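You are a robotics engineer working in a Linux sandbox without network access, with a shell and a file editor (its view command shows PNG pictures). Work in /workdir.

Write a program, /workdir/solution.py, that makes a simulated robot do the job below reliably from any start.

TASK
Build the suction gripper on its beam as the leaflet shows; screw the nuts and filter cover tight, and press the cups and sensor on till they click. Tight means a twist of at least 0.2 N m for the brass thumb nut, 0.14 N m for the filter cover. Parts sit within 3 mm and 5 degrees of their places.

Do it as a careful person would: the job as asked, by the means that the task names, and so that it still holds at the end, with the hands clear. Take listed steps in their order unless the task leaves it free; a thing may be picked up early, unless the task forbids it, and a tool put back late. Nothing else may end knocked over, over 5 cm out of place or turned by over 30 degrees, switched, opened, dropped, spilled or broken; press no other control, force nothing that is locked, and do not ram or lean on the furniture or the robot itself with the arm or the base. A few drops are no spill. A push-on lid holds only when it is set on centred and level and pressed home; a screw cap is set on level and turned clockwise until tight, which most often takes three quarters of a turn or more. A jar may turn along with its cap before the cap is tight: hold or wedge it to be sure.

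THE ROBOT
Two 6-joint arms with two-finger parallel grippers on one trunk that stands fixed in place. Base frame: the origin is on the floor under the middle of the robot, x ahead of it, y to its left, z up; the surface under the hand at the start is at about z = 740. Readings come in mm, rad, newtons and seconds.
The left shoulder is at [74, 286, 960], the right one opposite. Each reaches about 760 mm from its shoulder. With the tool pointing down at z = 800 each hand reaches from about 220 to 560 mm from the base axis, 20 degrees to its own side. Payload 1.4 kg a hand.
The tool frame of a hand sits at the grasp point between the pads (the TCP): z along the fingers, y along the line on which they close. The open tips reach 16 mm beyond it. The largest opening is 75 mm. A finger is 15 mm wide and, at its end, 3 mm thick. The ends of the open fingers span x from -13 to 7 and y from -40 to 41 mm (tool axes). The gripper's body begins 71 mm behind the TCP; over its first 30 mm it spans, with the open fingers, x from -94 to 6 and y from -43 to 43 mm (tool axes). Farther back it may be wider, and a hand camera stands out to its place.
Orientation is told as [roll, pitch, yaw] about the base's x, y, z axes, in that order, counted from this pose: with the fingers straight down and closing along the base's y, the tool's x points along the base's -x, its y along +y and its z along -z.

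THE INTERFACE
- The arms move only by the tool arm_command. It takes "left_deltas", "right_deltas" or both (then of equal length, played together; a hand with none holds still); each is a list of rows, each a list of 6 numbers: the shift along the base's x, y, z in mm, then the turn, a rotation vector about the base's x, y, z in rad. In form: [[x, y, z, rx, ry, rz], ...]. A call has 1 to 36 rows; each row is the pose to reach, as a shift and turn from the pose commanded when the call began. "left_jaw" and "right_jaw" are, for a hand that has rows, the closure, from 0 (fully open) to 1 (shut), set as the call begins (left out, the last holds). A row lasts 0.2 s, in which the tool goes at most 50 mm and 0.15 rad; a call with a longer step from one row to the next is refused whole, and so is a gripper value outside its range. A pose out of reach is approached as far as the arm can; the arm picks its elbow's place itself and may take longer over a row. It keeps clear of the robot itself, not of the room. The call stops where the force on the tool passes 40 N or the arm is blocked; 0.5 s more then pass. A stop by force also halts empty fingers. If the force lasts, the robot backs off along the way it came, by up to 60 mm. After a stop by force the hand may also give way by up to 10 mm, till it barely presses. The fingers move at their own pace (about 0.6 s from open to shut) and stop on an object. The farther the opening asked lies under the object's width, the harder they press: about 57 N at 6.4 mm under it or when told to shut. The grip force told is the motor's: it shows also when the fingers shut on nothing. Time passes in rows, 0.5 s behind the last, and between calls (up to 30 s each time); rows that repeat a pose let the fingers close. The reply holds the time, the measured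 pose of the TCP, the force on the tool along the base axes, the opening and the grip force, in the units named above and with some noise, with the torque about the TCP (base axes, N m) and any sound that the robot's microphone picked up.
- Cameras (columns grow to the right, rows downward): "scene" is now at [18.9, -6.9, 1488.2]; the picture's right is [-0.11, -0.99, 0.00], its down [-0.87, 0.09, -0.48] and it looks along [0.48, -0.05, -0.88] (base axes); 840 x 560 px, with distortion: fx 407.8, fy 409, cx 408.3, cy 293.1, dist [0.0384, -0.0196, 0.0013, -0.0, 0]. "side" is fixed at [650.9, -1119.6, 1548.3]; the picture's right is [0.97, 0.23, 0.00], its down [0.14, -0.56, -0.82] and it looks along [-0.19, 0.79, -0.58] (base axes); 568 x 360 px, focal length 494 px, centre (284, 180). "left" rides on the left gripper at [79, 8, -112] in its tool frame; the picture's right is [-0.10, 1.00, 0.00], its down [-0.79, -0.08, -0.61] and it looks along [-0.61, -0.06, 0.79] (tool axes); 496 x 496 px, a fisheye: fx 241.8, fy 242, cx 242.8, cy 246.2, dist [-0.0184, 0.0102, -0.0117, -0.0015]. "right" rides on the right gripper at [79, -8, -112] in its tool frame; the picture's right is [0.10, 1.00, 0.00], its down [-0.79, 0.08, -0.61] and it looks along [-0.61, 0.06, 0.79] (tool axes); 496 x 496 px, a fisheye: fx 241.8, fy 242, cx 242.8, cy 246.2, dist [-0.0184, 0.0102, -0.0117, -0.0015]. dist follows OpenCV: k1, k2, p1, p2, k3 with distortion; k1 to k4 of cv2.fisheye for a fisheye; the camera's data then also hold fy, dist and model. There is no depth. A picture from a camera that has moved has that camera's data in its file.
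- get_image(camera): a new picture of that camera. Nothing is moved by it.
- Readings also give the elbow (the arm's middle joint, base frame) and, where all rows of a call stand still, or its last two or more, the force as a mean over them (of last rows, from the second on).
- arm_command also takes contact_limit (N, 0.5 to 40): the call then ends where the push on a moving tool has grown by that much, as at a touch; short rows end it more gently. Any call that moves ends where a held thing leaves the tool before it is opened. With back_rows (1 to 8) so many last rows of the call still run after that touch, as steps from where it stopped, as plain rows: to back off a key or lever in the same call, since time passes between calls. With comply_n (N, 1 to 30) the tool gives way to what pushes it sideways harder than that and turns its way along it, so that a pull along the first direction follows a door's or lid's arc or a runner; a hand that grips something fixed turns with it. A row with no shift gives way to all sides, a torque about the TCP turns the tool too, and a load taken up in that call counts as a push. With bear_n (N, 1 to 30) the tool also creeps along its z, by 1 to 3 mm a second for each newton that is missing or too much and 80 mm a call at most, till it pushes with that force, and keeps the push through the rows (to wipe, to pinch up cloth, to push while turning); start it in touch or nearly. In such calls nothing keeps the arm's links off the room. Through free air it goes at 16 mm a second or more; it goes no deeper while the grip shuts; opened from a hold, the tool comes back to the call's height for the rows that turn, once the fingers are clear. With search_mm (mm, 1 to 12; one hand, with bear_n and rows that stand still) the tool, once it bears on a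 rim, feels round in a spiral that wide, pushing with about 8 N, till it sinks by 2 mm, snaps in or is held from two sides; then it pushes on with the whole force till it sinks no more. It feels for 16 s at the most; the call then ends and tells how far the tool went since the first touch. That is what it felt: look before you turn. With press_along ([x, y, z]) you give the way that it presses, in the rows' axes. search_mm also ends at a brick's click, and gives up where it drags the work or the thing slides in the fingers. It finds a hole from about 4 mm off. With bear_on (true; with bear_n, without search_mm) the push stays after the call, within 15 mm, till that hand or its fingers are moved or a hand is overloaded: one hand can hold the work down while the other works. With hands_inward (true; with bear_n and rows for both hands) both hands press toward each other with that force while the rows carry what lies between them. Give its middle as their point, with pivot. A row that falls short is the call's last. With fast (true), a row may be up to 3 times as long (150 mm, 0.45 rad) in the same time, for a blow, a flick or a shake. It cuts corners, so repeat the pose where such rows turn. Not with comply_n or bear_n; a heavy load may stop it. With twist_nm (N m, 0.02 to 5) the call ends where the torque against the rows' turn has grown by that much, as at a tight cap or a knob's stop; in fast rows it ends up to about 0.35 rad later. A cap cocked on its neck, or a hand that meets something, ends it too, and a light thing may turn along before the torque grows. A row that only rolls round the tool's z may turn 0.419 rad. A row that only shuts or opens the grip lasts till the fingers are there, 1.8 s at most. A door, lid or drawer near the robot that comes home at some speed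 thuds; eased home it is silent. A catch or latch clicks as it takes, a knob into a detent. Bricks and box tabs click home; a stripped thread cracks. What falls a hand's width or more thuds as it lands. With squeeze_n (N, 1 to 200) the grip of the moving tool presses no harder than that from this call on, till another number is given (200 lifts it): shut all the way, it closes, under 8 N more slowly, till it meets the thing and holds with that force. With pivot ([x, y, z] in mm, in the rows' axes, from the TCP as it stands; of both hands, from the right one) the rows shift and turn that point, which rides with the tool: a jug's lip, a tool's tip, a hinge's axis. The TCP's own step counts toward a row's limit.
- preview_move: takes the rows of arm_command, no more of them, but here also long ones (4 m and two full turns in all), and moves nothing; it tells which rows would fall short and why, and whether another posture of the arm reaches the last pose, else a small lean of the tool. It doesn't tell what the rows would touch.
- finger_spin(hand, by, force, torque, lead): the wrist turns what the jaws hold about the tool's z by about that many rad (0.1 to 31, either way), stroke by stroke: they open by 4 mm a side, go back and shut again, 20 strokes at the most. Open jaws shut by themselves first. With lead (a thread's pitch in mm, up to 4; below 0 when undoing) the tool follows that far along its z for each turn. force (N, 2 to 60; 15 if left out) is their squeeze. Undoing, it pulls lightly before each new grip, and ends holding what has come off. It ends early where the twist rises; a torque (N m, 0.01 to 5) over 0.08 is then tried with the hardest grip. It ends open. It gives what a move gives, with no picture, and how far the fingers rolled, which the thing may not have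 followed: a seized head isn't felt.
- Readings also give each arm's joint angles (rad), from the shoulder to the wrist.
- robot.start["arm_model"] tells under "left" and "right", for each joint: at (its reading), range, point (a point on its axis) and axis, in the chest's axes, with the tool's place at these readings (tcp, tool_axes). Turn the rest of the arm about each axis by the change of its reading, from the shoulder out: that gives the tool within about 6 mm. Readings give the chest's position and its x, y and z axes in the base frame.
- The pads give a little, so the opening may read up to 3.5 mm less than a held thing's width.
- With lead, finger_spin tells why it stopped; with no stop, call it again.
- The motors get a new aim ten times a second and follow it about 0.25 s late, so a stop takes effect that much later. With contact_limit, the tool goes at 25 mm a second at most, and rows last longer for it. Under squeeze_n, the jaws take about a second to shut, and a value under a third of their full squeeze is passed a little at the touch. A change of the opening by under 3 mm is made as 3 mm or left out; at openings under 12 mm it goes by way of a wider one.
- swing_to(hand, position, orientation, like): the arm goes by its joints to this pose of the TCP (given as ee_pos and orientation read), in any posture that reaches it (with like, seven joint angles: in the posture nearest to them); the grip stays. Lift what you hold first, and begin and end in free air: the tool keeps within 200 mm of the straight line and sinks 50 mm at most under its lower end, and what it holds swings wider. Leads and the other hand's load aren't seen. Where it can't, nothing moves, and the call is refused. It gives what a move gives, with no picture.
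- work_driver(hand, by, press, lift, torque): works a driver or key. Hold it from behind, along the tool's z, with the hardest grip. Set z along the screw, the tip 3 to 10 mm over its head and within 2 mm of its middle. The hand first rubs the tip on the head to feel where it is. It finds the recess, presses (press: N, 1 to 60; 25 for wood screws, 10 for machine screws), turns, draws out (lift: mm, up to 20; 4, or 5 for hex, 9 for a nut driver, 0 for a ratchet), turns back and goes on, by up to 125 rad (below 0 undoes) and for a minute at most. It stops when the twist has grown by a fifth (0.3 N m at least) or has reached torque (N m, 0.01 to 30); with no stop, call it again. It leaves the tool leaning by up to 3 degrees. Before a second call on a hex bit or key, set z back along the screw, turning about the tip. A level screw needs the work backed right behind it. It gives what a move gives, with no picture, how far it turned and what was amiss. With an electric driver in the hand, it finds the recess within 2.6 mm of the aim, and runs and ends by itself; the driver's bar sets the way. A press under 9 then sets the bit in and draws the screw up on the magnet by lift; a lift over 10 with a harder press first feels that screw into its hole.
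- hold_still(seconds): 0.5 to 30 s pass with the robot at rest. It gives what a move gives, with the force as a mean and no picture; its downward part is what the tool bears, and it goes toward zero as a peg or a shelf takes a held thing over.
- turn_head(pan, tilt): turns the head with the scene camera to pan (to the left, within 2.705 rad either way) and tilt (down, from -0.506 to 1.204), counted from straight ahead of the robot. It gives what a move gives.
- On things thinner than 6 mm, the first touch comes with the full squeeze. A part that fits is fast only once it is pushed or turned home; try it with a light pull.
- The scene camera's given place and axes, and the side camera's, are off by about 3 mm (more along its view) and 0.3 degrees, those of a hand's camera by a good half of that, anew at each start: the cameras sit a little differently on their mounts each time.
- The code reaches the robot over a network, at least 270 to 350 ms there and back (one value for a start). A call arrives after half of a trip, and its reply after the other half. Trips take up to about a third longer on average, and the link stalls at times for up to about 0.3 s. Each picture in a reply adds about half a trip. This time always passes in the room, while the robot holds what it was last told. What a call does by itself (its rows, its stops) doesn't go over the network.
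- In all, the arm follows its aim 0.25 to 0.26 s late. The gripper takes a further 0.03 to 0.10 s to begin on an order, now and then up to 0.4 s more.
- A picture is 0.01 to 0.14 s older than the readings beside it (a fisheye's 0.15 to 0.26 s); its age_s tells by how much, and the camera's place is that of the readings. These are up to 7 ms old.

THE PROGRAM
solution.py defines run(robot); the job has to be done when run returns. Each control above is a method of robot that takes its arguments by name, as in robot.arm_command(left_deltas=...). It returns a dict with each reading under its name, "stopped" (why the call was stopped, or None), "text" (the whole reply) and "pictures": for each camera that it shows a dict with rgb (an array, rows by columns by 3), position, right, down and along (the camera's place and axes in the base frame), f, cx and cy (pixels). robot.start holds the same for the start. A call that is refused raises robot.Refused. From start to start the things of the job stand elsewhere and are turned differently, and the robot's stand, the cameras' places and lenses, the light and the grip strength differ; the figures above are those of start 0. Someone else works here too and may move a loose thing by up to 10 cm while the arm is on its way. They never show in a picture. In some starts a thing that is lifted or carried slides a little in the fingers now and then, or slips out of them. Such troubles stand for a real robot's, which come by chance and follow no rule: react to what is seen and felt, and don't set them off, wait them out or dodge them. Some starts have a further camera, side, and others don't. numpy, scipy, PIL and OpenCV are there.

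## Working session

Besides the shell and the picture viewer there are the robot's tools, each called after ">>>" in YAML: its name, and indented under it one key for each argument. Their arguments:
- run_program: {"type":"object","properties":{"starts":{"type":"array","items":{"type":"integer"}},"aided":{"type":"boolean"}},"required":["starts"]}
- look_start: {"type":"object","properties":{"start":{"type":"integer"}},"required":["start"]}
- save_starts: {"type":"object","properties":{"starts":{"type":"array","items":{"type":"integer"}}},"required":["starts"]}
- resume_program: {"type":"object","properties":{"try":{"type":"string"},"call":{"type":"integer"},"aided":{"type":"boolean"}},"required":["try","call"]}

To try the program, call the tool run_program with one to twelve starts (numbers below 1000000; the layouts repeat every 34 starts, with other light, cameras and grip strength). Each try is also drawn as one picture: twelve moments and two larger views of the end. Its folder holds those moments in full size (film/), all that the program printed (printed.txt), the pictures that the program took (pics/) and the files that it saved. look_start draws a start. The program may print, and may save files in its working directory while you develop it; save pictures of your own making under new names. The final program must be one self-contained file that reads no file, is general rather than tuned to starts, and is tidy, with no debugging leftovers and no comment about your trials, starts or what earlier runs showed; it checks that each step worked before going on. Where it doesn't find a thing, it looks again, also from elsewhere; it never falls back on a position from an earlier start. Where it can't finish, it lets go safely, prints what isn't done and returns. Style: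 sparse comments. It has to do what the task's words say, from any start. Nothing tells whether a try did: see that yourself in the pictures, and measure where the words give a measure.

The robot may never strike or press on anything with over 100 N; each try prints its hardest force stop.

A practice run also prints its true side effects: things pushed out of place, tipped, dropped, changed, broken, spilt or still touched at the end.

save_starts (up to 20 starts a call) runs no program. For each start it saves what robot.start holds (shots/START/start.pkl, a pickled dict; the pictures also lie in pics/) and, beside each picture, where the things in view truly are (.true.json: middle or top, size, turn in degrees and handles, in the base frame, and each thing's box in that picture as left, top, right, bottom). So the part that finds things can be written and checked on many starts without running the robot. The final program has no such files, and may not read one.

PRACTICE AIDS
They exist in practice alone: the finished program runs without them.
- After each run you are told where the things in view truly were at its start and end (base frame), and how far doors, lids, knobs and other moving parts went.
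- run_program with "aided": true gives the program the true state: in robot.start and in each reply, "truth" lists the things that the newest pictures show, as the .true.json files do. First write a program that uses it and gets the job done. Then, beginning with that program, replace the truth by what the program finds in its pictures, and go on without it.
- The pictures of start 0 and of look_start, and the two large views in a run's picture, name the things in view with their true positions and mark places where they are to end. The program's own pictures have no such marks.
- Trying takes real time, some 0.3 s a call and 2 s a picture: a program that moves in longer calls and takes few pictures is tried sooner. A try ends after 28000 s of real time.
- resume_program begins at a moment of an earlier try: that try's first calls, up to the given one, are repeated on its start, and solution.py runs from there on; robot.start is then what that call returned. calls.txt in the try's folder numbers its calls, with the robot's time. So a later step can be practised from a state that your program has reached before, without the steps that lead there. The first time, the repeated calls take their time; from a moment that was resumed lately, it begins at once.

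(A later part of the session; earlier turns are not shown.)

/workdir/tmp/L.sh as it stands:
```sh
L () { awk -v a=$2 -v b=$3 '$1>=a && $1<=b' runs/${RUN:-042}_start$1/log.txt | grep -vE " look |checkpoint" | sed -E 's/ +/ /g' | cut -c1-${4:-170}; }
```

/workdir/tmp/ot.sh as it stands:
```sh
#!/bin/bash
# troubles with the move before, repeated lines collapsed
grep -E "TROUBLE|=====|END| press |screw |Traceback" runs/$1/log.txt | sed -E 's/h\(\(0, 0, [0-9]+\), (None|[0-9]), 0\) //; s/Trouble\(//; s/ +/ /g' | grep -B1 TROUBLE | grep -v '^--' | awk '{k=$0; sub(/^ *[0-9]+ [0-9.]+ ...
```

```bash
cd /workdir; for s in 3 5 9 14 21 22 29 33; do echo "=== $s"; bash tmp/ot.sh 043_start$s 130; tail -3 runs/043_start$s/log.txt | cut -c1-100; done
```

```text
=== 3
 371 963.3 ===== 0.6 nut at [600. 190.] tilt 0 left o42 pick(15,20) -> SEAT [499. 81.] (-30,20)
 376 978.0 TROUBLE Moved('the nut is not where it was')
 646 1710.7 press cup left [-15. 30.]
 665 1753.3 TROUBLE 'the cup did not click')
 667 1758.1 press cup left [45. 30.]
 686 1806.7 TROUBLE 'the cup did not click')
 688 1811.4 press cup left [-75. 30.]
 712 1862.0 TROUBLE 'the cup did not click')
 714 1866.7 press cup right [45. 55.]
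 740 1927.1 TROUBLE 'the cup does not sit on its seat')
 742 1931.8 ===== 5.6 cup at [555. 174.] tilt 1 left o39 pick(7,15) -> [385. 302.5] (0,15)
 755 1960.7 TROUBLE 'the fingers did not take the cup')
 757 1964.5 ===== 6.1 cup at [555. 173.] tilt 1 left o39 pick(-52,15) -> [385. 302.5] (0,15)
 766 1983.4 TROUBLE 'the fingers did not take the cup')
 768 1987.2 ===== 7.6 cup at [555. 173.] tilt 1 left o39 pick(7,50) -> [387.5 120. ] (-30,50)
 781 2012.3 TROUBLE 'the fingers did not take the cup')
 992 2379.8 press cup left [-52.5 55. ]
1012 2436.8 TROUBLE 'the cup did not click')
1014 2442.2 press cup left [52.5 60. ]
1039 2503.5 TROUBLE 'the cup does not sit on its seat')
1144 2715.8 press cup left [-15. 30.]
1163 2760.6 TROUBLE 'the cup did not click')
1209 2844.9 press cup right [37.5 30. ]
1231 2894.3 TROUBLE 'the cup did not click')
1233 2898.5 press cup left [-37.5 30. ]
1252 2947.6 TROUBLE 'the cup did not click')
1254 2952.1 press cup left [-97.5 30. ]
1272 2999.4 TROUBLE 'the cup did not click')
1274 3003.8 press cup right [-22.5 30. ]
1293 3056.7 TROUBLE 'the cup does not sit on its seat')
1295 3061.1 ===== 4.1 cup at [442. -11.] tilt 1 right o39 pick(90,15) -> [387.5 42.5] (45,15)
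1305 3084.4 TROUBLE 'the fingers did not take the cup')
1307 3088.2 ===== 4.1 cup at [442. -12.] tilt 1 left o39 pick(15,15) -> [340. 137.5] (-30,15)
1316 3110.9 TROUBLE 'the fingers did not take the cup')
1343 3163.3 ===== 0.1 cup at [389. 41.] tilt 0 left o39 pick(-38,20) -> SEAT [443. 82.] (-30,20)
1384 3231.2 TROUBLE Moved('the cup has turned in the fingers')
1395 3249.9 ===== 0.1 cup at [340. 139.] tilt 0 left o39 pick(-30,20) -> SEAT [443. 82.] (-30,20)
1423 3292.6 TROUBLE Moved('the cup has turned in the fingers')
1435 3312.4 ===== 0.1 cup at [339. 136.] tilt 0 left o39 pick(-30,20) -> SEAT [443. 81.] (-30,20)
1466 3361.1 TROUBLE Moved('the cup has turned in the fingers')
1501 3414.8 press cup right [45. 30.]
1526 3470.6 TROUBLE 'the cup did not click')
1528 3475.0 press cup left [-30. 30.]
1547 3524.5 TROUBLE 'the cup did not click')
1549 3528.8 press cup left [30. 30.]
1570 3577.4 TROUBLE 'the cup did not click')
1615 3670.3 press cup left [-45. 30.]
1640 3725.6 TROUBLE 'the cup did not click')
1683 3814.3 press cup right [90. 45.]
1758 3972.8 TROUBLE 'no cup was found')
1878 4223.8 look right 0.69 [-0.2   0.47 -0.17 -0.11 -0.03  0.12]
1878 4223.8 TROUBLE Trouble('no cup was found')
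1878 4223.8 END by time
=== 5
 387 848.9 ===== 0.1 nut at [375. 324.] tilt 0 left o42 pick(7,20) -> SEAT [498. 74.] (-30,20)
 389 853.0 TROUBLE Moved('the nut is not where it was')
1085 2398.3 press cup right [37.5 30. ]
1106 2445.9 TROUBLE 'the cup did not click')
1158 2540.0 press cup left [-22.5 30. ]
1178 2585.6 TROUBLE 'the cup did not click')
1180 2590.0 press cup right [52.5 40. ]
1200 2638.7 TROUBLE 'the cup did not click')
1202 2643.2 press cup left [37.5 30. ]
1226 2700.6 TROUBLE 'the cup did not click')
1228 2704.9 press cup left [-82.5 30. ]
1246 2753.0 TROUBLE 'the cup does not sit on its seat')
1248 2757.3 ===== 4.6 cup at [441. 167.] tilt 0 left o39 pick(-7,0) -> [342.5 140. ] (-30,0)
1264 2788.2 TROUBLE 'the fingers did not take the cup')
1332 2897.5 press cup right [30. 30.]
1355 2947.9 TROUBLE 'the cup did not click')
1357 2952.2 press cup left [-45. 30.]
1379 3003.9 TROUBLE 'the cup did not click')
1381 3008.4 press cup right [-30. 30.]
1400 3058.0 TROUBLE 'the cup did not click')
1402 3062.4 press cup right [90. 30.]
1423 3115.1 TROUBLE 'the cup does not sit on its seat')
1563 3353.8 press cup right [ 7.5 50. ]
1587 3423.7 TROUBLE 'the cup did not click')
1589 3428.2 press cup right [97.5 50. ]
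1611 3496.9 TROUBLE 'the cup did not click')
1823 3930.8   force 21 [ 0.41 -0.07 -0.01] [-1.5  -0.41  3.6 ]
1827 3936.2 look left 0.75 [-0.23 -0.03  0.15  0.03  0.12  0.14]
1827 3936.2   measure sensor 0.83 142 [ 0.3   0.17  0.15 -0.01  0.6  -0.06]
=== 9
 37 94.7 ===== 11.5 sensor at [ 606. -114.] tilt 90 right o50 pick(3,30) -> [ 332.5 -420. ] (-15,30)
 41 107.1 TROUBLE Moved('the sensor lies the other way up')
 62 145.6 ===== 11.3 sensor at [ 606. -114.] tilt 90 right o50 pick(3,25) -> [ 577.5 -402.5] (0,25)
 73 169.8 TROUBLE Moved('the sensor is held the other way up')
 143 303.2 ===== 3.1 cup at [482. 134.] tilt 0 left o39 pick(-22,20) -> [357.5 0. ] (-45,20)
 146 313.9 TROUBLE Moved('the cup is not where it was')
 755 1895.9 ===== 0.9 cup at [ 436. -128.] tilt 0 left o39 pick(-45,30) -> SEAT [603. 121.] (-15,30)
 770 1933.1 TROUBLE Moved('the cup has turned in the fingers')
 784 1958.7 ===== 0.9 cup at [287. 6.] tilt 0 left o39 pick(-52,30) -> SEAT [604. 121.] (-15,30)
 813 2010.7 TROUBLE Moved('the cup has turned in the fingers')
 901 2162.8 press cup right [22.5 35. ]
 920 2204.3 TROUBLE 'the cup did not click')
 922 2209.2 press cup left [-37.5 50. ]
 946 2263.6 TROUBLE 'the cup does not sit on its seat')
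1034 2458.2 press cup left [-30. 40.]
1054 2500.6 TROUBLE 'the cup did not click')
1056 2505.7 press cup right [30. 45.]
1078 2558.4 TROUBLE 'the cup did not click')
1124 2645.3 press cup left [-22.5 30. ]
1143 2688.8 TROUBLE 'the cup did not click')
1162 2728.9 ===== 0.1 cup at [424. 132.] tilt 0 left o39 pick(-22,20) -> SEAT [491. 28.] (-30,20)
1202 2796.7 TROUBLE Moved('the cup has turned in the fingers')
1235 2851.0 press cup right [37.5 30. ]
1257 2904.1 TROUBLE 'the cup did not click')
1259 2908.8 press cup left [-30. 30.]
1283 2964.8 TROUBLE 'the cup did not click')
1285 2969.2 press cup left [-90. 30.]
1304 3015.3 TROUBLE 'the cup did not click')
1306 3019.6 press cup left [30. 30.]
1330 3074.4 TROUBLE 'the cup does not sit on its seat')
1388 3179.2 press cup right [30. 30.]
1407 3223.5 TROUBLE 'the cup did not click')
1409 3227.8 press cup left [-37.5 30. ]
1428 3274.8 TROUBLE 'the cup did not click')
1430 3279.3 press cup right [-30. 30.]
1449 3331.4 TROUBLE 'the cup did not click')
1451 3336.0 press cup right [90. 30.]
1476 3393.3 TROUBLE 'the cup does not sit on its seat')
1515 3455.3 press cup right [15. 30.]
1534 3499.8 TROUBLE 'the cup did not click')
1536 3504.3 press cup left [-45. 45.]
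1556 3552.7 TROUBLE 'the cup did not click')
1558 3557.9 press cup right [75. 30.]
1576 3600.4 TROUBLE 'the cup did not click')
1578 3604.8 press cup right [-45. 30.]
1600 3652.7 TROUBLE 'the cup does not sit on its seat')
1602 3657.2 ===== 7.5 cup at [ 490. -157.] tilt 0 right o39 pick(7,5) -> [400. -45.] (30,5)
1610 3675.5 TROUBLE 'the fingers did not take the cup')
1612 3679.2 ===== 9.0 cup at [ 489. -157.] tilt 0 right o39 pick(75,0) -> [400. -45.] (30,0)
1622 3700.4 TROUBLE 'the fingers did not take the cup')
1624 3704.2 ===== 9.3 cup at [ 490. -157.] tilt 0 right o39 pick(-68,5) -> [400. -45.] (30,5)
1632 3723.9 TROUBLE 'the fingers did not take the cup')
1691 3829.2   measure cup 0.47 93 [ 0.06 -0.12  4.    0.26 -0.35 -0.  ]
1691 3829.2 checkpoint cpu 137
1691 3829.2 END by time
=== 14
 854 2027.5 ===== 1.1 cup at [287. 49.] tilt 0 left o39 pick(-45,30) -> SEAT [605. 117.] (-15,30)
 862 2046.6 TROUBLE 'the left arm fell short')
 999 2292.1 press cup right [30. 30.]
1018 2335.6 TROUBLE 'the cup did not click')
1020 2339.9 press cup left [-37.5 30. ]
1044 2395.4 TROUBLE 'the cup did not click')
1046 2399.7 press cup right [-30. 30.]
1070 2458.0 TROUBLE 'the cup did not click')
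1072 2462.3 press cup right [90. 30.]
1092 2510.6 TROUBLE 'the cup does not sit on its seat')
1154 2621.8 press cup left [-22.5 30. ]
1174 2666.0 TROUBLE 'the cup did not click')
1176 2670.3 press cup right [45. 40.]
1195 2717.0 TROUBLE 'the cup did not click')
1197 2721.7 press cup left [-82.5 30. ]
1209 2754.0 TROUBLE 'the left hand is held down')
1247 2818.2 press cup right [15. 30.]
1266 2863.2 TROUBLE 'the cup did not click')
1315 2959.5 press cup right [37.5 30. ]
1338 3006.4 TROUBLE 'the cup did not click')
1340 3011.1 press cup left [-30. 30.]
1361 3061.8 TROUBLE 'the cup did not click')
1363 3066.4 press cup left [-90. 30.]
1388 3124.8 TROUBLE 'the cup did not click')
1390 3129.3 press cup left [30. 30.]
1415 3185.9 TROUBLE 'the cup does not sit on its seat')
1474 3290.5 press cup right [-15. 35.]
1494 3337.6 TROUBLE 'the cup did not click')
1533 3407.5 press cup left [-82.5 40. ]
1554 3461.8 TROUBLE 'the cup did not click')
1786 3936.2   search 0.6 1015 0.6 1015 [0. 0. 0. 0. 0. 0.]
1786 3936.2 look left 0.6 [-0.24 -0.26  0.83 -0.05  0.02  0.03]
1786 3936.2   measure sensor 0.77 137 [ 0.28  0.29  0.01 -0.27  1.25 -0.28]
=== 21
 59 145.2 ===== 1.0 cross arm at [491. 17.] tilt 0 right o38 pick(89,25) -> SEAT [547. -77.] (-0,25)
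 63 154.9 TROUBLE Moved('a part nearby has been moved')
 73 184.6 ===== 1.2 cross arm at [490. 17.] tilt 0 right o38 pick(89,25) -> SEAT [547. -77.] (-0,25)
 78 199.8 TROUBLE Moved('a part nearby has been moved')
 776 1949.5 ===== 1.6 cup at [ 647. -211.] tilt 0 right o39 pick(45,35) -> SEAT [603. -78.] (22,35)
 788 1973.1 TROUBLE 'the hand does not get to the cup')
 841 2063.4 ===== 4.2 cup at [ 729. -252.] tilt 0 right o39 pick(7,50) -> SEAT [603. 15.] (30,50)
 852 2091.4 TROUBLE 'the right hand met something')
 868 2121.6 ===== 1.2 cup at [432. 77.] tilt 0 left o39 pick(-30,35) -> SEAT [603. 107.] (-22,35)
 890 2165.4 TROUBLE Moved('the cup has turned in the fingers')
 936 2249.4 ===== 5.4 cup at [503. 142.] tilt 0 left h((0, 0, 13), None, 5.5) o39 pick(-60,45) -> SEAT [603. 15.] (-30,45)
 983 2332.0 TROUBLE Moved('the cup has turned in the fingers')
1078 2491.2 press cup left [-22.5 30. ]
1097 2536.4 TROUBLE 'the cup did not click')
1099 2540.9 press cup right [45. 35.]
1125 2596.8 TROUBLE 'the cup did not click')
1127 2601.4 press cup left [-82.5 30. ]
1149 2658.5 TROUBLE 'the cup did not click')
1151 2663.0 press cup left [37.5 30. ]
1170 2710.3 TROUBLE 'the cup does not sit on its seat')
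1218 2798.7 press cup right [15. 30.]
1239 2845.7 TROUBLE 'the cup did not click')
1241 2850.4 press cup right [75. 30.]
1265 2908.8 TROUBLE 'the cup does not sit on its seat')
1350 3036.8 press cup right [37.5 30. ]
1370 3085.0 TROUBLE 'the cup did not click')
1418 3175.2 press cup right [30. 30.]
1439 3221.2 TROUBLE 'the cup did not click')
1441 3225.7 press cup left [-37.5 35. ]
1461 3275.1 TROUBLE 'the cup did not click')
1463 3279.6 press cup right [-30. 30.]
1484 3329.8 TROUBLE 'the cup does not sit on its seat')
1636 3692.1 press cup right [-45. 30.]
1657 3738.1 TROUBLE 'the cup did not click')
1674 3779.7 ===== 7.7 cup at [ 648. -213.] tilt 0 right o39 pick(30,50) -> SEAT [491. -77.] (83,50)
1980 4361.7 TROUBLE 'the cup does not find its pin')
1980 4361.7 TROUBLE Trouble('the cup does not find its pin')
1980 4361.7 END by time
1984 4369.4    ! heard=thud
=== 22
 406 995.4 ===== 0.6 nut at [639. 427.] tilt 0 left o42 pick(15,30) -> SEAT [491. 169.] (-15,30)
 568 1284.3 TROUBLE 'the nut does not find its pin')
 954 2185.6 ===== 1.3 cup at [429. 201.] tilt 0 left o39 pick(-82,25) -> SEAT [547. 77.] (-22,25)
 998 2263.1 TROUBLE 'the cup does not sit on its seat')
1095 2460.1 press cup left [-22.5 30. ]
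1116 2507.1 TROUBLE 'the cup did not click')
1118 2511.5 press cup right [52.5 40. ]
1138 2561.8 TROUBLE 'the cup did not click')
1140 2566.1 press cup left [37.5 30. ]
1160 2617.6 TROUBLE 'the cup did not click')
1162 2621.9 press cup left [-82.5 30. ]
1180 2670.0 TROUBLE 'the cup does not sit on its seat')
1226 2749.5 press cup right [45. 30.]
1247 2799.3 TROUBLE 'the cup did not click')
1249 2803.7 press cup left [-30. 30.]
1270 2854.4 TROUBLE 'the cup did not click')
1272 2858.7 press cup left [-90. 30.]
1291 2907.8 TROUBLE 'the cup did not click')
1293 2912.5 press cup left [30. 30.]
1311 2957.7 TROUBLE 'the cup does not sit on its seat')
1337 3015.1 ===== 2.7 cup at [ 351. -307.] tilt 0 right o39 pick(45,40) -> SEAT [547. 77.] (38,40)
1350 3042.2 TROUBLE Moved('the cup has turned in the fingers')
1387 3106.7 press cup right [37.5 30. ]
1405 3149.8 TROUBLE 'the cup did not click')
1407 3154.3 press cup left [-37.5 30. ]
1426 3202.5 TROUBLE 'the cup did not click')
1428 3207.0 press cup left [-97.5 30. ]
1449 3250.2 TROUBLE 'the cup did not click')
1451 3254.5 press cup right [-22.5 30. ]
1473 3309.1 TROUBLE 'the cup does not sit on its seat')
1551 3499.0 ===== 1.6 cup at [ 258. -142.] tilt 0 right o39 pick(22,0) -> SEAT [ 435. -108.] (30,0)
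1558 3514.6 TROUBLE 'the right arm fell short')
1590 3564.9 press cup left [-45. 30.]
1613 3617.4 TROUBLE 'the cup did not click')
1629 3653.4 ===== 2.1 cup at [285. -30.] tilt 0 right o39 pick(22,10) -> SEAT [435. -16.] (90,10)
1634 3662.6 TROUBLE 'the right arm fell short')
1672 3728.2 press cup right [97.5 50. ]
1697 3795.3 TROUBLE 'the cup did not click')
1699 3799.7 press cup right [ 7.5 50. ]
1723 3864.8 TROUBLE 'the cup did not click')
1763 3940.0 press cup right [97.5 30. ]
1782 3985.0 TROUBLE 'the cup did not click')
1784 3989.3 press cup left [22.5 30. ]
1804 4040.0 TROUBLE 'the cup did not click')
1804 4040.0 examine cup 0.86 [-0.11 -0.34  2.16 -0.09  0.46  0.  ]
1804 4040.0 TROUBLE Trouble('the cup did not click')
1804 4040.0 END by time
=== 29
 74 159.7 ===== 0.4 cross arm at [353. 89.] tilt 0 right o38 pick(91,20) -> SEAT [ 497. -164.] (-0,20)
 78 168.7 TROUBLE Moved('a part nearby has been moved')
 771 1860.3 ===== 0.8 cup at [426. 55.] tilt 0 left o39 pick(-75,25) -> SEAT [554. 113.] (-22,25)
 818 1933.1 TROUBLE Moved('the cup has turned in the fingers')
 949 2152.5 ===== 0.7 cup at [385. -16.] tilt 0 left o39 pick(-45,30) -> SEAT [553. 20.] (-30,30)
 967 2188.7 TROUBLE Moved('the cup is not in the fingers')
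 975 2204.2 ===== 1.2 cup at [ 374. -435.] tilt 0 right o39 pick(-22,35) -> SEAT [553. 20.] (30,35)
 992 2236.4 TROUBLE Moved('the cup is not in the fingers')
1069 2370.7 press cup left [-45. 30.]
1089 2416.7 TROUBLE 'the cup did not click')
1130 2497.0 press cup right [22.5 30. ]
1151 2542.5 TROUBLE 'the cup did not click')
1187 2629.9 ===== 7.2 cup at [291. -21.] tilt 84 right o39 pick(43,-15) -> [340. 77.5] (45,55)
1208 2681.1 TROUBLE Moved('the cup is not where it was')
1270 2800.7 press cup left [-37.5 30. ]
1288 2840.4 TROUBLE 'the cup did not click')
1290 2844.4 press cup right [37.5 30. ]
1309 2891.8 TROUBLE 'the cup did not click')
1311 2895.9 press cup right [97.5 30. ]
1335 2946.7 TROUBLE 'the cup did not click')
1337 2951.0 press cup left [22.5 30. ]
1358 3001.2 TROUBLE 'the cup does not sit on its seat')
1414 3098.0 press cup left [-22.5 30. ]
1434 3141.9 TROUBLE 'the cup did not click')
1436 3145.9 press cup right [45. 30.]
1461 3198.8 TROUBLE 'the cup did not click')
1463 3203.1 press cup left [-82.5 30. ]
1482 3252.3 TROUBLE 'the cup did not click')
1484 3256.5 press cup left [37.5 30. ]
1503 3304.6 TROUBLE 'the cup does not sit on its seat')
1559 3393.7 press cup left [-97.5 30. ]
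1578 3434.2 TROUBLE 'the cup did not click')
1580 3438.2 press cup right [-22.5 30. ]
1606 3493.1 TROUBLE 'the cup did not click')
1720 3701.3 ===== 0.1 filter at [ 249. -105.] tilt 0 right o32 pick(60,20) -> SEAT [ 497. -224.] (7,20)
1724 3709.4 TROUBLE 'the right arm fell short')
1847 3974.3   refit sensor 0.56 96 [ 1.55  3.19  0.46 -0.    0.    1.32] [297.91 -12.04 755.05]
1847 3974.3 checkpoint cpu 151
1847 3974.3 END by time
=== 33
 171 349.9 ===== 12.5 cross arm at [200. 148.] tilt 0 left h((0, -56.15, 35), None, 0) o27 pick(-22,-5) -> [322.5 20. ] (-15,-5)
 180 369.4 TROUBLE 'the fingers did not take the cross arm')
 182 373.3 ===== 12.8 cross arm at [199. 148.] tilt 0 left h((0, 56.15, 35), None, 0) o27 pick(-22,-10) -> [320. 160.] (-30,-10)
 193 393.3 TROUBLE 'the fingers did not take the cross arm')
 195 397.2 ===== 13.6 cross arm at [197. 147.] tilt 0 right h((0, -56.15, 35), None, 0) o27 pick(22,-5) -> [322.5 20. ] (15,-5)
 201 411.8 TROUBLE Moved('the cross arm is not where it was')
 216 449.4 ===== 13.4 cross arm at [198. 147.] tilt 0 right h((0, -56.15, 35), None, 0) o27 pick(22,-5) -> [322.5 20. ] (15,-5)
 223 472.3 TROUBLE Moved('the cross arm is not where it was')
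 282 614.1 ===== 3.1 cup at [508. -30.] tilt 0 right o39 pick(30,20) -> [ 345. -290.] (0,20)
 286 626.9 TROUBLE Moved('the cup is not where it was')
 945 2269.7 ===== 0.3 cup at [ 468. -405.] tilt 0 right o39 pick(-15,25) -> SEAT [498. 24.] (38,25)
1013 2383.0 TROUBLE 'the cup does not sit on its seat')
1128 2621.9 press cup right [45. 30.]
1148 2667.1 TROUBLE 'the cup did not click')
1150 2671.7 press cup left [-37.5 30. ]
1170 2722.8 TROUBLE 'the cup did not click')
1213 2807.2 press cup right [22.5 30. ]
1232 2851.5 TROUBLE 'the cup did not click')
1279 2939.0 press cup right [37.5 30. ]
1299 2985.4 TROUBLE 'the cup did not click')
1301 2989.9 press cup left [-45. 30.]
1322 3041.8 TROUBLE 'the cup did not click')
1324 3046.2 press cup left [-105. 30.]
1345 3098.0 TROUBLE 'the cup did not click')
1347 3102.5 press cup right [-22.5 30. ]
1369 3159.9 TROUBLE 'the cup does not sit on its seat')
1397 3214.8 ===== 0.1 cup at [335. -23.] tilt 0 left o39 pick(-52,20) -> SEAT [386. 117.] (-30,20)
1478 3330.7 TROUBLE Moved('the cup has turned in the fingers')
1518 3390.6 press cup left [-30. 30.]
1535 3422.2 TROUBLE Moved('the cup is not where it was')
1973 4418.7   blob ['cup'] 0 [483.4 -28.4] 0.8 0.0 None
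1973 4418.7 TROUBLE Moved('the cup is not where it was')
1973 4418.7 END by time
```

```bash
cd /workdir; export RUN=043; . tmp/L.sh; L 5 1030 1260 190 | grep -v "held\|pin \|search"
```

```text
1037 2319.9 hover [ 0. -0.12] [-0.13 -0.27] [ 1.63 -0.33 14.29] [-0.21 0.58] [([549.0, 73.0, 840.0], 1, 165.0, [828.0, 851.0])]
1039 2322.2 TAP [ 0. -0.12] [-0.13 -0.27] [-0.43 -0.12 4.33] 4.01 [0.82 0.57] [([548.0, 74.0, 828.0], 1, 165.0, [816.0, 839.0])]
1043 2328.3 measure cup 0.93 77 [-0.12 -0.07 1.1 -0.07 -0.69 0. ]
1043 2328.3 press cup left [-22.5 30. ]
1052 2342.8 above [ 0.87 0.05 25.64] 1.1
1053 2344.4 touch [ 0.04 0.18 22.16]
1054 2347.6 ! heard=snap
1054 2347.6 force 17 [ 1.35 0.86 -4.86] [-0.72 -0.08 2.8 ]
1057 2351.3 measure cup 0.9 90 [-0.05 -0.15 0.4 -0.22 -0.64 -0. ]
1057 2351.3 pressed True 0.4 [([548.0, 74.0, 825.0], 0, 166.0, [814.0, 837.0])]
1057 2351.3 ===== 0.1 cup at [ 335. -342.] tilt 0 right h((0, 0, 13), None, 0) o39 pick(-7,20) -> SEAT [441. -18.] (38,20)
1060 2360.0 refit cup 0.92 79 [ 0.69 -0.12 0.22 -0. 0. -0. ] [ 335.49 -341.97 751.53]
1062 2362.9 refit cup 0.77 92 [-0.34 0.49 0.11 -0. -0. 0. ] [ 336.18 -342.09 751.74]
1064 2367.0 at grasp [-0.89 -0.56 -0.45 0.06 0.29 -0.16]
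1066 2370.5 closed 20.4 1.4 [([333.0, -342.0, 752.0], 0, 122.0, [740.0, 763.0])]
1079 2389.9 hover [0.12 0. ] [0.41 0.25] [ 1.81 0.26 12.43] [-0.21 -0.44] [([437.0, -18.0, 837.0], 0, 166.0, [826.0, 849.0])]
1081 2392.2 slid? 0.74 79 [-1.21 -1.39 2.28 4.85 -6.7 -0.07]
1081 2392.2 TAP [0.12 0. ] [0.41 0.25] [-0.52 -0.1 3.62] 3.15 [-7.15 -0.24] [([436.0, -20.0, 827.0], 6, 166.0, [814.0, 840.0])]
1085 2398.3 measure cup 0.89 75 [ 0.01 -0.16 2.63 0.51 -0.43 -0. ]
1085 2398.3 press cup right [37.5 30. ]
1092 2410.5 above [ 0.2 0.27 27.9 ] 2.63
1093 2412.2 touch [-1.99 0.27 21.3 ]
1094 2415.5 force 17 [-0.88 0. -3.07] [1.56 0.06 3.6 ]
1095 2418.7 force 21 [-1.24 0. -3.37] [ 0.03 -0.78 3.7 ]
1096 2422.0 force 25 [-1.14 0.92 -4.11] [-0.18 -0.24 4.5 ]
1097 2425.6 force 29 [-1.27 0.92 -4.55] [-2.18 0.29 4.6 ]
1100 2429.4 measure cup 0.91 88 [ 0.17 -0.05 2.65 0.09 0.25 0. ]
1100 2429.4 pressed False 2.65 [([437.0, -19.0, 827.0], 0, 170.0, [815.0, 838.0])]
1106 2445.9 examine cup 0.92 [-0.15 -0.08 3.14 -0.12 -0.08 0. ]
1106 2445.9 TROUBLE Trouble('the cup did not click')
1108 2450.6 press cup left [-37.5 30. ]
1119 2474.4 above [-0.12 -0.11 31.2 ] 3.14
1120 2476.1 touch [-1.87 -0.04 25.69]
1121 2479.3 force 17 [-2.4 0.09 -5.68] [-0.37 0.48 0.9 ]
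1122 2482.6 force 21 [-3.72 -0.85 -7.56] [-0.63 0.65 2. ]
1123 2485.8 ! heard=snap
1123 2485.8 force 25 [-3.42 -0.86 -8.7 ] [-0.24 -0.18 2.7 ]
1126 2489.6 measure cup 0.89 92 [-0.02 -0.17 1.29 0.18 -0.14 -0. ]
1126 2489.6 pressed True 1.29 [([437.0, -19.0, 825.0], 0, 159.0, [814.0, 837.0])]
1126 2489.6 ===== 0.1 cup at [346. 256.] tilt 0 left h((0, 0, 13), None, 0) o39 pick(-7,20) -> SEAT [442. 167.] (-22,20)
1128 2494.5 refit cup 0.88 78 [-0.72 -1.55 0.08 0. -0. -0. ] [345.65 255.93 751.53]
1130 2497.4 refit cup 0.81 93 [ 0.01 0.62 0.11 -0. -0. 0. ] [344.93 254.39 751.61]
1131 2500.1 at grasp [-0.15 0.28 -0.43 0.1 0.22 0.1 ]
1138 2512.7 closed 20.3 0.4 [([340.0, 253.0, 751.0], 0, 63.0, [740.0, 763.0])]
1150 2529.2 hover [ 0. -0.12] [-0.14 -0.08] [ 1.43 0.03 12.26] [-0.14 -0.14] [([438.0, 166.0, 836.0], 0, 48.0, [825.0, 848.0])]
1152 2531.4 slid? 0.82 80 [-0.6 0.42 0.87 -1.23 -3.31 0.04]
1152 2531.4 TAP [ 0. -0.12] [-0.14 -0.08] [-0.84 0.06 5.96] 5.2 [-2.65 -0.21] [([436.0, 166.0, 830.0], 3, 49.0, [817.0, 842.0])]
1154 2533.8 TAP [ 0. -0.12] [-0.14 -0.08] [-0.92 0.18 3.58] 2.75 [-2.58 -0.3 ] [([437.0, 166.0, 827.0], 3, 49.0, [815.0, 839.0])]
1158 2540.0 measure cup 0.83 74 [-0.12 0.05 2.26 -0.41 -0.53 0. ]
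1158 2540.0 press cup left [-22.5 30. ]
1164 2550.3 above [ 1.4 0.02 27.78] 2.26
1165 2552.0 touch [ 0.17 0.03 23.9 ]
1166 2555.2 force 17 [-0.49 -0.04 -2.24] [-1.67 -0.17 2.3 ]
1167 2558.5 force 21 [-1.38 -0.12 -3.05] [-0.96 0.46 2. ]
1168 2561.8 force 25 [-0.89 -0.08 -2.65] [0.58 0.68 3.1 ]
1169 2565.1 force 29 [-0.89 -0.08 -2.89] [0.41 0.07 3.6 ]
1172 2568.8 measure cup 0.85 92 [ 0.06 0.08 2.64 -0.67 -0.37 0. ]
1172 2568.8 pressed False 2.64 [([437.0, 166.0, 827.0], 0, 45.0, [815.0, 838.0])]
1178 2585.6 examine cup 0.92 [-0.19 0.23 2.98 0.1 0.27 0. ]
1178 2585.6 TROUBLE Trouble('the cup did not click')
1180 2590.0 press cup right [52.5 40. ]
1186 2607.0 above [-0.72 -0.57 28.24] 2.98
1187 2608.7 touch [-1.57 -0.93 24.33]
1188 2611.9 force 17 [-1.66 0.01 -1.82] [-2.17 0.84 5.4 ]
1189 2615.6 force 21 [-0.48 -0.54 -0.86] [-1.1 -0.86 5.6 ]
1190 2619.6 force 25 [-2.37 -1.27 -3.18] [1.96 0.9 4. ]
1191 2622.6 ! stopped=stopped in row 11 (right hand): the arm was blocked (hand on something outside); the commanded pose is now the measured one stopped in row 11 (right hand)=the arm was b
1191 2622.6 force 29 [-4.28 -1.92 -7.28] [-2.07 1.18 6.9 ]
1194 2626.3 measure cup 0.92 78 [ 0.01 0.12 2.33 -0.3 0.43 -0. ]
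1194 2626.3 pressed False 2.33 [([437.0, 166.0, 827.0], 0, 25.0, [815.0, 838.0])]
1200 2638.7 examine cup 0.89 [ 0.13 0.15 2.49 0.19 -0.01 -0. ]
1200 2638.7 TROUBLE Trouble('the cup did not click')
1202 2643.2 press cup left [37.5 30. ]
1212 2664.7 above [ 3.22 -0.07 27.72] 2.49
1213 2666.4 touch [ 2.7 0.91 24.24]
1214 2669.7 force 17 [-0.63 1.13 -3.41] [-1.34 -0.62 3.7 ]
1215 2672.9 force 21 [-1.06 1.89 -4.04] [-2.18 -0.24 4.7 ]
1216 2676.2 force 25 [-0.48 1.97 -3.75] [-0.36 0.02 3.8 ]
1217 2679.4 force 29 [-0.59 2.93 -4.3 ] [-1.34 -0.62 3.4 ]
1220 2683.2 measure cup 0.9 83 [ 0.06 -0.05 2.4 0.02 -0.46 0. ]
1220 2683.2 pressed False 2.4 [([437.0, 167.0, 827.0], 0, 27.0, [815.0, 838.0])]
1226 2700.6 examine cup 0.92 [-0.46 0.08 3.14 0.16 0.32 -0. ]
1226 2700.6 TROUBLE Trouble('the cup did not click')
1228 2704.9 press cup left [-82.5 30. ]
1232 2717.6 above [ 0.41 0.17 27.93] 3.14
1233 2719.3 touch [ 0.27 -1.4 23.31]
1234 2722.5 force 17 [ 1.29 -3.5 -4.46] [-1.16 -1.16 4.1 ]
1235 2725.8 force 21 [ 2.24 -4.63 -5.51] [-1.48 -0.52 3.6 ]
1236 2729.0 force 25 [ 2.47 -3.99 -4.28] [-1.69 -1.4 2.8 ]
1237 2732.3 force 29 [ 2.66 -4.65 -4.63] [-0.64 0.48 4.4 ]
1240 2736.1 measure cup 0.91 93 [-0.24 0.01 2.92 -1.49 0.04 -0. ]
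1240 2736.1 pressed False 2.92 [([437.0, 166.0, 827.0], 0, 27.0, [815.0, 838.0])]
1246 2753.0 examine cup 0.92 [-0.36 0.04 2.82 0.12 0.24 0. ]
1246 2753.0 TROUBLE Trouble('the cup does not sit on its seat')
1248 2757.3 ===== 4.6 cup at [441. 167.] tilt 0 left h((0, 0, 13), None, 0) o39 pick(-7,0) -> [342.5 140. ] (-30,0)
1250 2764.8 refit cup 0.91 58 [-0.17 -0.16 0.07 0. 0. -0. ] [441.48 166.76 827.39]
1252 2767.8 refit cup 0.88 63 [-0.17 0.69 0.02 -0. 0. 0. ] [441.3 166.6 827.46]
1257 2776.4 at grasp [-0.1 0.21 -0.67 -0.12 0.42 0.17]
```

```bash
cd /workdir; ls -t dev/builds | head -12; for f in $(ls -t dev/builds/*.py | head -12); do echo $f $(date -r $f +%H:%M) $(grep -c "rises and falls" $f); done; f=$(for f in $(ls -t dev/builds/*.py); do grep -q "rises and falls" $f || { echo $f; break; }; done); echo $f; grep -n "def snap_down" -A22 $f; grep -n "PRESSES\|SNAP" $f | head; cat runs/038_start*/log.txt | grep -B3 -A1 "heard=snap" | grep -E "force|snap" | sed -E 's/ +/ /g' | head -90
```

```text
__pycache__
b51a95f70.py
b515a7aa6.py
b0b1abb24.py
bac89e417.py
bbbdabfad.py
bdbf80a76.py
b91007436.py
b195eb6de.py
be8262790.py
be655ba77.py
bb26b7898.py
dev/builds/b51a95f70.py 00:36 1
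dev/builds/b515a7aa6.py 23:47 1
dev/builds/b0b1abb24.py 23:02 0
dev/builds/bac89e417.py 22:57 0
dev/builds/bbbdabfad.py 21:19 0
dev/builds/bdbf80a76.py 20:54 0
dev/builds/b91007436.py 20:49 0
dev/builds/b195eb6de.py 19:54 0
dev/builds/be8262790.py 17:35 0
dev/builds/be655ba77.py 17:34 0
dev/builds/bb26b7898.py 16:53 0
dev/builds/bd198f52b.py 16:41 0
dev/builds/b0b1abb24.py
967:    def snap_down(self, point):
968-        """Presses down at a point ever harder, till a snap is heard. Returns whether it was."""
969-        rest, before, deltas = self.rest_command(), self.snaps, self.name + "_deltas"
970-        give = gap(forward(self.name, rest), forward(self.name, self.bearing_down([rest], point, 10)[0]))[:3] / 10
971-        # Rows may lie only some 100 mm beyond the tool; the robot's own bearing adds the rest.
972-        for force in np.linspace(0, min(PRESS, 98 / norm(give)), 6)[1:]:
973-            reply = self.send(self.bearing_down([rest] * 3, point, force))
974-            note('  force', force, (apply(self.tool, TIP) - point) @ rz(yaw_of(self.tool)), self.force @ rz(yaw_of(self.tool)))
975-            if self.snaps > before or reply["stopped"]:
976-                break
977-        way, bearings = unit(give), 0
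978-        while self.snaps == before and not reply["stopped"] and bearings < 3:
979-            reply = self.robot.arm_command(**{deltas: [[0] * 6] * 12}, bear_n=-PRESS * way[2], press_along=way.tolist())
980-            self.take(reply)
981-            note('  bear', (apply(self.tool, TIP) - point) @ rz(yaw_of(self.tool)), self.force @ rz(yaw_of(self.tool)))
982-            bearings += 1
983-        if bearings and not reply["stopped"]:
984-            # A stop at a touch takes the push off.
985-            self.take(self.robot.arm_command(**{deltas: [[*(k * way), 0, 0, 0] for k in (5, 10, 15, 20)]}, contact_limit=0.5))
986-        if bearings:
987-            self.reset_aim(6.0, -self.load / STIFFNESS * (not self.reply["stopped"]))
988-        elif not reply["stopped"]:
989-            self.send([q for share in (0.6, 0.3, 0) for q in self.bearing_down([rest] * 2, point, share * force)])
 725 1871.3 force 9.57 [-2.07 0.13 -1.53] [-1.46 0.1 5.4 ]
 726 1872.8 force 12.76 [-3. 0.47 -3.13] [2.14 0.33 8.31]
 727 1874.2 force 15.94 [-4.25 0.53 -4.4 ] [ 1.58 -0.48 11.17]
 728 1877.5 ! heard=snap
 773 1951.2 force 15.49 [-4.65 -0.29 -6.2 ] [ 2.44 0.73 10.6 ]
 776 1960.9 ! heard=snap
 859 2087.0 force 12.03 [-4.29 -0.29 -4.38] [1.29 0.37 7.59]
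 860 2088.4 force 15.04 [-4.18 -0.28 -7.67] [ 0.27 -0.78 10.41]
 862 2094.9 ! heard=snap
 694 1741.0 force 9.55 [-3.99 0.06 -2.82] [0.75 0.04 6.05]
 695 1742.4 force 12.73 [-4.75 0.07 -3.95] [0.97 0.19 8.25]
 696 1743.8 force 15.92 [-5.42 0.08 -4.57] [ 1.92 0.47 10.96]
 697 1747.0 ! heard=snap
 745 1823.9 force 12.42 [-3.96 0.62 -4.98] [ 1.77 -0.12 9. ]
 746 1825.3 force 15.53 [-4.22 0.63 -5.96] [ 1.52 -0.1 10.27]
 748 1831.7 ! heard=snap
 863 2154.3 force 10.12 [-2.77 -0.45 -2. ] [1.73 0.07 7.57]
 864 2155.8 force 13.5 [-3.51 -0.81 -2.23] [1.07 0.1 9.72]
 865 2157.2 force 16.87 [-4.26 -1.36 -5.02] [ 1.18 -0.6 12.46]
 866 2160.5 ! heard=snap
 937 2292.3 force 10.25 [-6.78 0.12 -4.33] [1.5 0.24 6.36]
 938 2293.8 force 13.66 [-7.53 0.14 -5.34] [ 1.51 -0.28 9.04]
 939 2295.3 force 17.08 [-9.29 0.2 -7.41] [ 2. 0.65 11.09]
 940 2298.5 ! heard=snap
1041 2481.4 force 14.91 [-9.07 0.28 -8.89] [0.35 0.43 9.78]
1044 2491.3 ! heard=snap
1127 2623.2 force 13.03 [-7.21 -0.01 -6.45] [2.18 1.1 9.6 ]
1128 2624.7 force 16.29 [-7.46 -0.02 -7.37] [ 2.15 0.64 11.06]
1130 2631.2 ! heard=snap
1173 2704.1 force 7.83 [-2.06 -0.31 -0.9 ] [0.55 0.06 4.01]
1174 2705.6 force 11.75 [-2.8 -0.29 -1.13] [0.8 0.19 7.25]
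1175 2707.1 force 15.66 [-6.71 -0.18 -4.95] [ 1.14 0.62 10.82]
1176 2708.6 ! heard=snap
1176 2708.6 force 19.58 [-9.13 -0.12 -6.85] [ 1.19 0.73 16.62]
1229 2797.1 force 11.75 [-4.4 -0.61 -3.99] [ 0.83 -0.86 5.99]
1230 2798.6 force 15.66 [-6.28 -0.71 -5.36] [ 1.26 -1.06 9.36]
1231 2800.2 force 19.58 [-6.81 -0.74 -6.82] [ 2.04 -0.41 12.29]
1232 2803.5 ! heard=snap
1296 2912.6 force 10.53 [-0.89 -0.1 -1.05] [ 0.09 -0.83 6.7 ]
1297 2914.1 force 14.04 [-4.95 -0.91 -4.81] [-0.17 -0.91 9.54]
1298 2915.6 force 17.55 [-5.84 -0.91 -6.24] [ 0.1 -0.36 12.7 ]
1299 2918.8 ! heard=snap
 676 1717.7 force 10.13 [-2.55 -0.19 -2.56] [ 0.38 -0.13 6.56]
 677 1719.2 force 13.51 [-3.97 -0.19 -3.41] [1.45 0.11 9.37]
 678 1720.6 force 16.88 [-4.36 -0.19 -6.5 ] [ 1.69 -0.2 11.77]
 679 1724.0 ! heard=snap
 743 1837.3 force 10.53 [-1.7 0.07 -2.48] [ 0.71 -0.32 6.15]
 744 1838.8 force 14.04 [-2.82 0.11 -3.21] [ 0.74 -0.05 8.8 ]
 745 1840.3 force 17.55 [-3.51 0.5 -6.13] [ 2.26 0.27 11.82]
 746 1843.6 ! heard=snap
 804 1938.1 force 9.1 [-2.08 -0.05 -2.77] [-2.24 0.01 5.45]
 805 1939.6 force 12.13 [-2.57 -0.06 -4.76] [2.07 0.24 8.45]
 806 1941.0 force 15.17 [-2.97 0.05 -7.23] [ 1.83 0.77 10.35]
 807 1944.3 ! heard=snap
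 847 2009.3 force 13.27 [-2.5 -0.13 -3.1 ] [ 0.16 -0.12 8.83]
 848 2010.7 force 16.59 [-3.31 -0.17 -4.18] [ 2.03 0.49 11.55]
 850 2017.2 ! heard=snap
 940 2177.7 force 11.74 [-4.69 -1.01 -4.27] [-0.25 -1.01 6.87]
 941 2179.2 force 15.65 [-6.19 -1.08 -5.35] [ 0.12 -0.68 10.09]
 942 2180.7 force 19.56 [-7.34 -1.13 -7.01] [ 0.6 -0.78 14.24]
 943 2184.0 ! heard=snap
1180 2652.6 force 8.31 [-1. 0.78 -0.77] [-0.13 0.13 4.15]
1181 2654.1 force 12.47 [-5.27 0.79 -3.87] [ 0.61 -0.24 6.86]
1182 2655.6 force 16.63 [-7.54 0.8 -5.43] [ 1.35 -0.42 10.38]
1183 2657.1 ! heard=snap
1183 2657.1 force 20.78 [-8.59 0.8 -7.28] [ 0.43 -0.75 15.08]
 677 1707.2 force 9.63 [-1.53 -0.02 -2.26] [-0.65 0.05 5.61]
 678 1708.6 force 12.84 [-2.04 -0.02 -3.29] [ 0.39 -0.26 9. ]
 679 1710.0 force 16.06 [-3.66 0.96 -4.23] [ 0.5 -0.35 10.75]
 680 1713.3 ! heard=snap
 723 1784.9 force 12.63 [-2.02 -0.59 -4.58] [2.3 0.21 9.04]
 724 1786.3 force 15.79 [-2.35 -0.6 -7.35] [ 2.08 0.52 10.05]
 726 1792.7 ! heard=snap
 827 1935.0 force 9.08 [-3.67 -0.23 -2.82] [0.54 0.08 5.51]
 828 1936.4 force 12.1 [-3.92 -0.24 -3.84] [1.34 0.01 7.92]
 829 1937.8 force 15.13 [-4.6 -0.29 -6.56] [ 2.08 -0.33 10.61]
 830 1941.1 ! heard=snap
 994 2276.4 force 8.78 [-0.2 -0.1 -3.15] [1.76 0.21 7. ]
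 995 2277.8 force 11.7 [-0.5 -0.1 -4.23] [-0.54 0.09 7.37]
 996 2279.2 force 14.63 [-1.09 -0.09 -7.01] [3.17 0.53 9.82]
 997 2282.4 ! heard=snap
1166 2509.2 force 9.24 [-4.58 -1.01 -2.81] [ 0.59 -0.02 5.13]
1167 2510.6 force 12.32 [-7.12 -1.25 -7.22] [-0.55 -0.47 7.8 ]
1168 2511.9 force 15.4 [-8.62 -1.99 -8.56] [-0.96 -0.76 10.84]
1169 2515.2 ! heard=snap
1249 2647.8 force 11.37 [-4.18 -0.55 -3.91] [ 0.29 -0.86 6.65]
1250 2649.2 force 15.17 [-6.59 -0.73 -6.02] [-0.63 -0.87 10.32]
1251 2650.6 force 18.96 [-7.36 -0.85 -6.93] [ 0.22 -0.41 13.58]
1252 2653.8 ! heard=snap
 675 1751.2 force 8.85 [-2.46 0.06 -1.85] [ 0.53 -0.13 6.12]
```

```bash
cd /workdir; for s in 3 5 9 14 21 22 29 33; do echo "$s: $(awk '/press cup/{a=$5" "$6$7$8; gsub(/\]/,"",a)} /heard=snap/{sn=1} / force /{f=$4} /pressed/{ if(a!="") {split(a,b,"["); printf "%s%s/%s ", ($4=="True")?"":"X", f, substr(a,1,1)}; a=""}' runs/043_start$s/log.txt)"; done; cat runs/038_start*/log.txt | grep -E " bear |heard=snap" | sed -E 's/ +/ /g' | awk '/snap/{s=1;next} {print (s?"SNAP ":"     ") $0; s=0}' | head -70
```

```text
3: X29/l X29/l X21/l X29/r 21/r 21/l 21/r X29/l X29/l X29/l 21/r X29/r X29/l X29/l X29/r X29/r X29/l X29/l 21/l X29/l 21/r 25/r 
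5: 25/r 25/l 21/r 17/l X29/r 25/l X29/l X29/r X29/l X29/l X29/r X29/l X29/r X29/r 21/r 21/l X29/r X29/r 25/l 
9: 21/r 21/l X29/r X29/l X29/l X29/r 21/l X29/l 21/r X29/r X29/l X29/l X29/l X29/r X29/l X29/r X29/r X29/r X29/l X21/r X29/r 
14: 25/r 21/r 21/l 17/l X29/r X29/l X29/r X29/r X29/l X29/r X29/r 25/l X29/r X29/l X29/l X29/l X29/r 17/r X29/l 17/l 
21: 21/r 21/r 21/l 25/l X29/l X29/r X29/l X29/l X29/r X29/r X29/r 21/l X29/r X29/l X29/r X29/r 21/l 
22: 21/l 21/r 21/r X29/l X29/r X29/l X29/l X29/r X29/l X29/l X29/l X29/r X29/l X17/l X29/r X29/l 25/r X29/r X29/r 21/l X29/r X29/l 
29: 21/r 21/l 21/r 21/l X29/l 25/r X29/r 29/l X29/l X29/r X29/r X29/l X29/l X29/r X29/l X29/l X29/l X29/r 21/r 17/r 
33: 25/r 21/r 21/l 21/l X29/r X29/l 25/l X29/r 17/r X29/r X29/l X29/l X29/r 25/l 
SNAP  728 1877.5 bear [ -3.03 0.57 -13.85] [ 1.72 -0.11 17.61]
      774 1954.4 bear [ -6.53 -0.41 -13.85] [ 2.05 0.05 17.95]
      775 1957.7 bear [ -5.3 -0.29 -14.47] [-0.09 0.47 22.29]
SNAP  776 1960.9 bear [ -3.64 0.81 -15.71] [-1.01 0.57 24.09]
      861 2091.7 bear [ -6.08 -0.41 -14.55] [ 1.71 -0.02 17.37]
SNAP  862 2094.9 bear [ -2.23 -0.15 -17.56] [-0.21 -0.12 21.85]
SNAP  697 1747.0 bear [ -5.34 0.08 -14.44] [ 1.72 0.45 17.53]
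      747 1828.5 bear [ -5.49 0.65 -14.98] [ 1.38 -0.2 17.63]
SNAP  748 1831.7 bear [ -2.3 0.59 -17.4 ] [-0.87 0.13 21.86]
SNAP  866 2160.5 bear [ -3.03 -2.19 -11.82] [ 2.16 0.08 17.77]
      911 2236.9 bear [ -4.79 0.11 -13.16] [ 1.99 -0.03 17.91]
      912 2240.2 bear [ -2.82 0.07 -14.19] [ 0.1 0.02 22.64]
      913 2243.5 bear [ -2.78 0.07 -16.37] [-0.81 0.56 24.56]
SNAP  940 2298.5 bear [ -7.51 0.15 -15.22] [ 1.96 -0.21 17.76]
     1042 2484.7 bear [ -7.69 1.25 -19.27] [ 1.63 0.75 16.67]
     1043 2488.0 bear [ -5.82 1.3 -20.89] [-0.77 0.23 21.77]
SNAP 1044 2491.3 bear [ -4.7 1.33 -23.07] [-2.12 -0.63 24.15]
     1129 2628.0 bear [ -8.47 0.86 -16.91] [ 1.61 0.89 17.53]
SNAP 1130 2631.2 bear [ -4.8 1.04 -18.73] [-0.06 0.4 22.03]
SNAP 1232 2803.5 bear [-10.41 -1.31 -11.64] [ 1.27 -1.06 20.05]
SNAP 1299 2918.8 bear [ -9.91 -1.85 -11.95] [-0.02 -1.29 19.92]
SNAP  679 1724.0 bear [ -4.83 -0.39 -12.9 ] [ 2.08 0.13 18.3 ]
SNAP  746 1843.6 bear [ -2.41 0.83 -13.28] [ 2.43 -0.07 17.84]
SNAP  807 1944.3 bear [ -3.06 0.42 -15.58] [ 1.89 -0.02 17.72]
      849 2014.0 bear [ -4.63 -0.23 -13.62] [ 1.85 0.26 18.36]
SNAP  850 2017.2 bear [ -2.92 -0.07 -16.17] [-0.31 0.11 22.79]
      916 2126.0 bear [-10.64 -0.47 -12.63] [ 0.96 0.12 19.9 ]
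      917 2129.3 bear [-11.24 -0.5 -15.35] [-0.59 0.01 23.87]
      918 2132.6 bear [-11.6 -0.51 -16.96] [-1.45 -0.05 25.31]
SNAP  943 2184.0 bear [-11.87 -1.41 -12.31] [ 0.53 -0.74 20.21]
SNAP  680 1713.3 bear [ -2.51 0.24 -13.83] [ 2.14 -0.56 17.17]
      725 1789.5 bear [ -3.02 -0.71 -15.31] [ 1.52 -0.33 18.07]
SNAP  726 1792.7 bear [ -0.99 -0.67 -15.66] [-0.62 0.02 22.38]
SNAP  830 1941.1 bear [ -3.49 -0.49 -16.11] [ 1.93 0.36 17.36]
SNAP  997 2282.4 bear [ -0.82 -0.09 -14.39] [ 2.64 -0.17 16.8 ]
SNAP 1169 2515.2 bear [-10.37 -2.51 -15.27] [ 0.51 -0.45 18.38]
SNAP 1252 2653.8 bear [-11.65 -0.89 -12.22] [ 0.28 -0.87 20.41]
     1356 2861.7 bear [-113.36 -2.01 -93.28] [ 0.98 -0.24 3.63]
     1357 2864.9 bear [-113.83 -3.36 -94.91] [-1.32 -0.94 21.56]
     1358 2868.1 bear [-114.28 -3.25 -95.62] [-3.18 -1.42 27.82]
SNAP  678 1757.4 bear [ -2.82 0.07 -12.75] [ 2.33 -0.66 17.51]
SNAP  725 1838.2 bear [ 3.6 0.53 -7.06] [ 2.45 0.03 15.46]
      770 1913.7 bear [ 5.71 -0.09 -7.19] [ 2.34 -0.15 15.75]
SNAP  794 1957.8 bear [ 2.44 -0.88 -6.23] [ 1.63 -0.61 16.77]
      842 2038.2 bear [ 3.68 0.64 -5.94] [ 2.23 0.72 14.51]
      866 2083.6 bear [ 1.15 1.69 -9.08] [ 2.57 0.21 13.38]
      891 2129.6 bear [ 5.91 0.3 -6.39] [ 2.74 -0.08 13.85]
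      914 2172.9 bear [ 4.99 2.7 -6.39] [ 2.49 0.59 13.74]
SNAP  986 2296.8 bear [ 5.22 1.12 -5.43] [ 2.63 0.69 14.22]
SNAP 1043 2390.2 bear [-11.63 0.42 -11.52] [ 0.49 -0.11 19.69]
SNAP 1087 2461.5 bear [ -9.89 0.35 -11.96] [ 0.26 0.52 19.58]
SNAP 1135 2540.2 bear [-11.69 1.6 -13.14] [ 0.34 0.06 18.66]
SNAP 1536 3378.3 bear [-11.96 0.13 -13.61] [ 0.74 -0.77 19.08]
     1741 3829.4 bear [-4.68 1.65 6.45] [ 1.05 -0.93 21.95]
     1742 3832.7 bear [-4.89 1.71 6.36] [ 0.01 -0.67 24.89]
     1743 3836.0 bear [-4.59 1.63 6.26] [-0.35 -0.77 25.96]
     1813 3973.9 bear [-4.62 1.12 6.88] [ 1.3 -0.37 22.22]
     1814 3977.2 bear [-5.38 1.32 6.44] [ 0.38 -0.29 24.89]
     1815 3980.6 bear [-5.58 1.38 6.23] [-0.02 -0.12 25.78]
     1988 4288.8 bear [-5.93 1.04 5.5 ] [ 1.45 -0.84 22.54]
     1989 4292.1 bear [-6.15 1.1 5.52] [ 0.6 -0.63 25.07]
     1990 4295.4 bear [-6.49 1.19 4.82] [ 0.16 -0.4 26.11]
SNAP 2061 4432.4 bear [-5.17 1.13 2.43] [ 2.66 -0.73 20.04]
     1594 3668.5 bear [ 5. 0.27 -4.42] [ 3.05 0.65 14.09]
     1617 3709.6 bear [ 1.52 0.13 -7.71] [ 3.13 -0.12 13.85]
     1641 3752.6 bear [ 5.59 0.31 -5.05] [ 3.6 -0.56 14.22]
     1855 4175.9 bear [ 2.65 -0.58 -9.3 ] [ 2.48 -0.15 13.73]
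     1883 4224.0 bear [ -1.49 0.02 -10.29] [ 2.49 0.37 13.79]
     1912 4274.2 bear [ 2.22 0.04 -8.19] [ 3.07 0.34 13.73]
     2071 4561.9 bear [ 6.49 0.37 -4.28] [ 3.19 -0.12 13.9 ]
```

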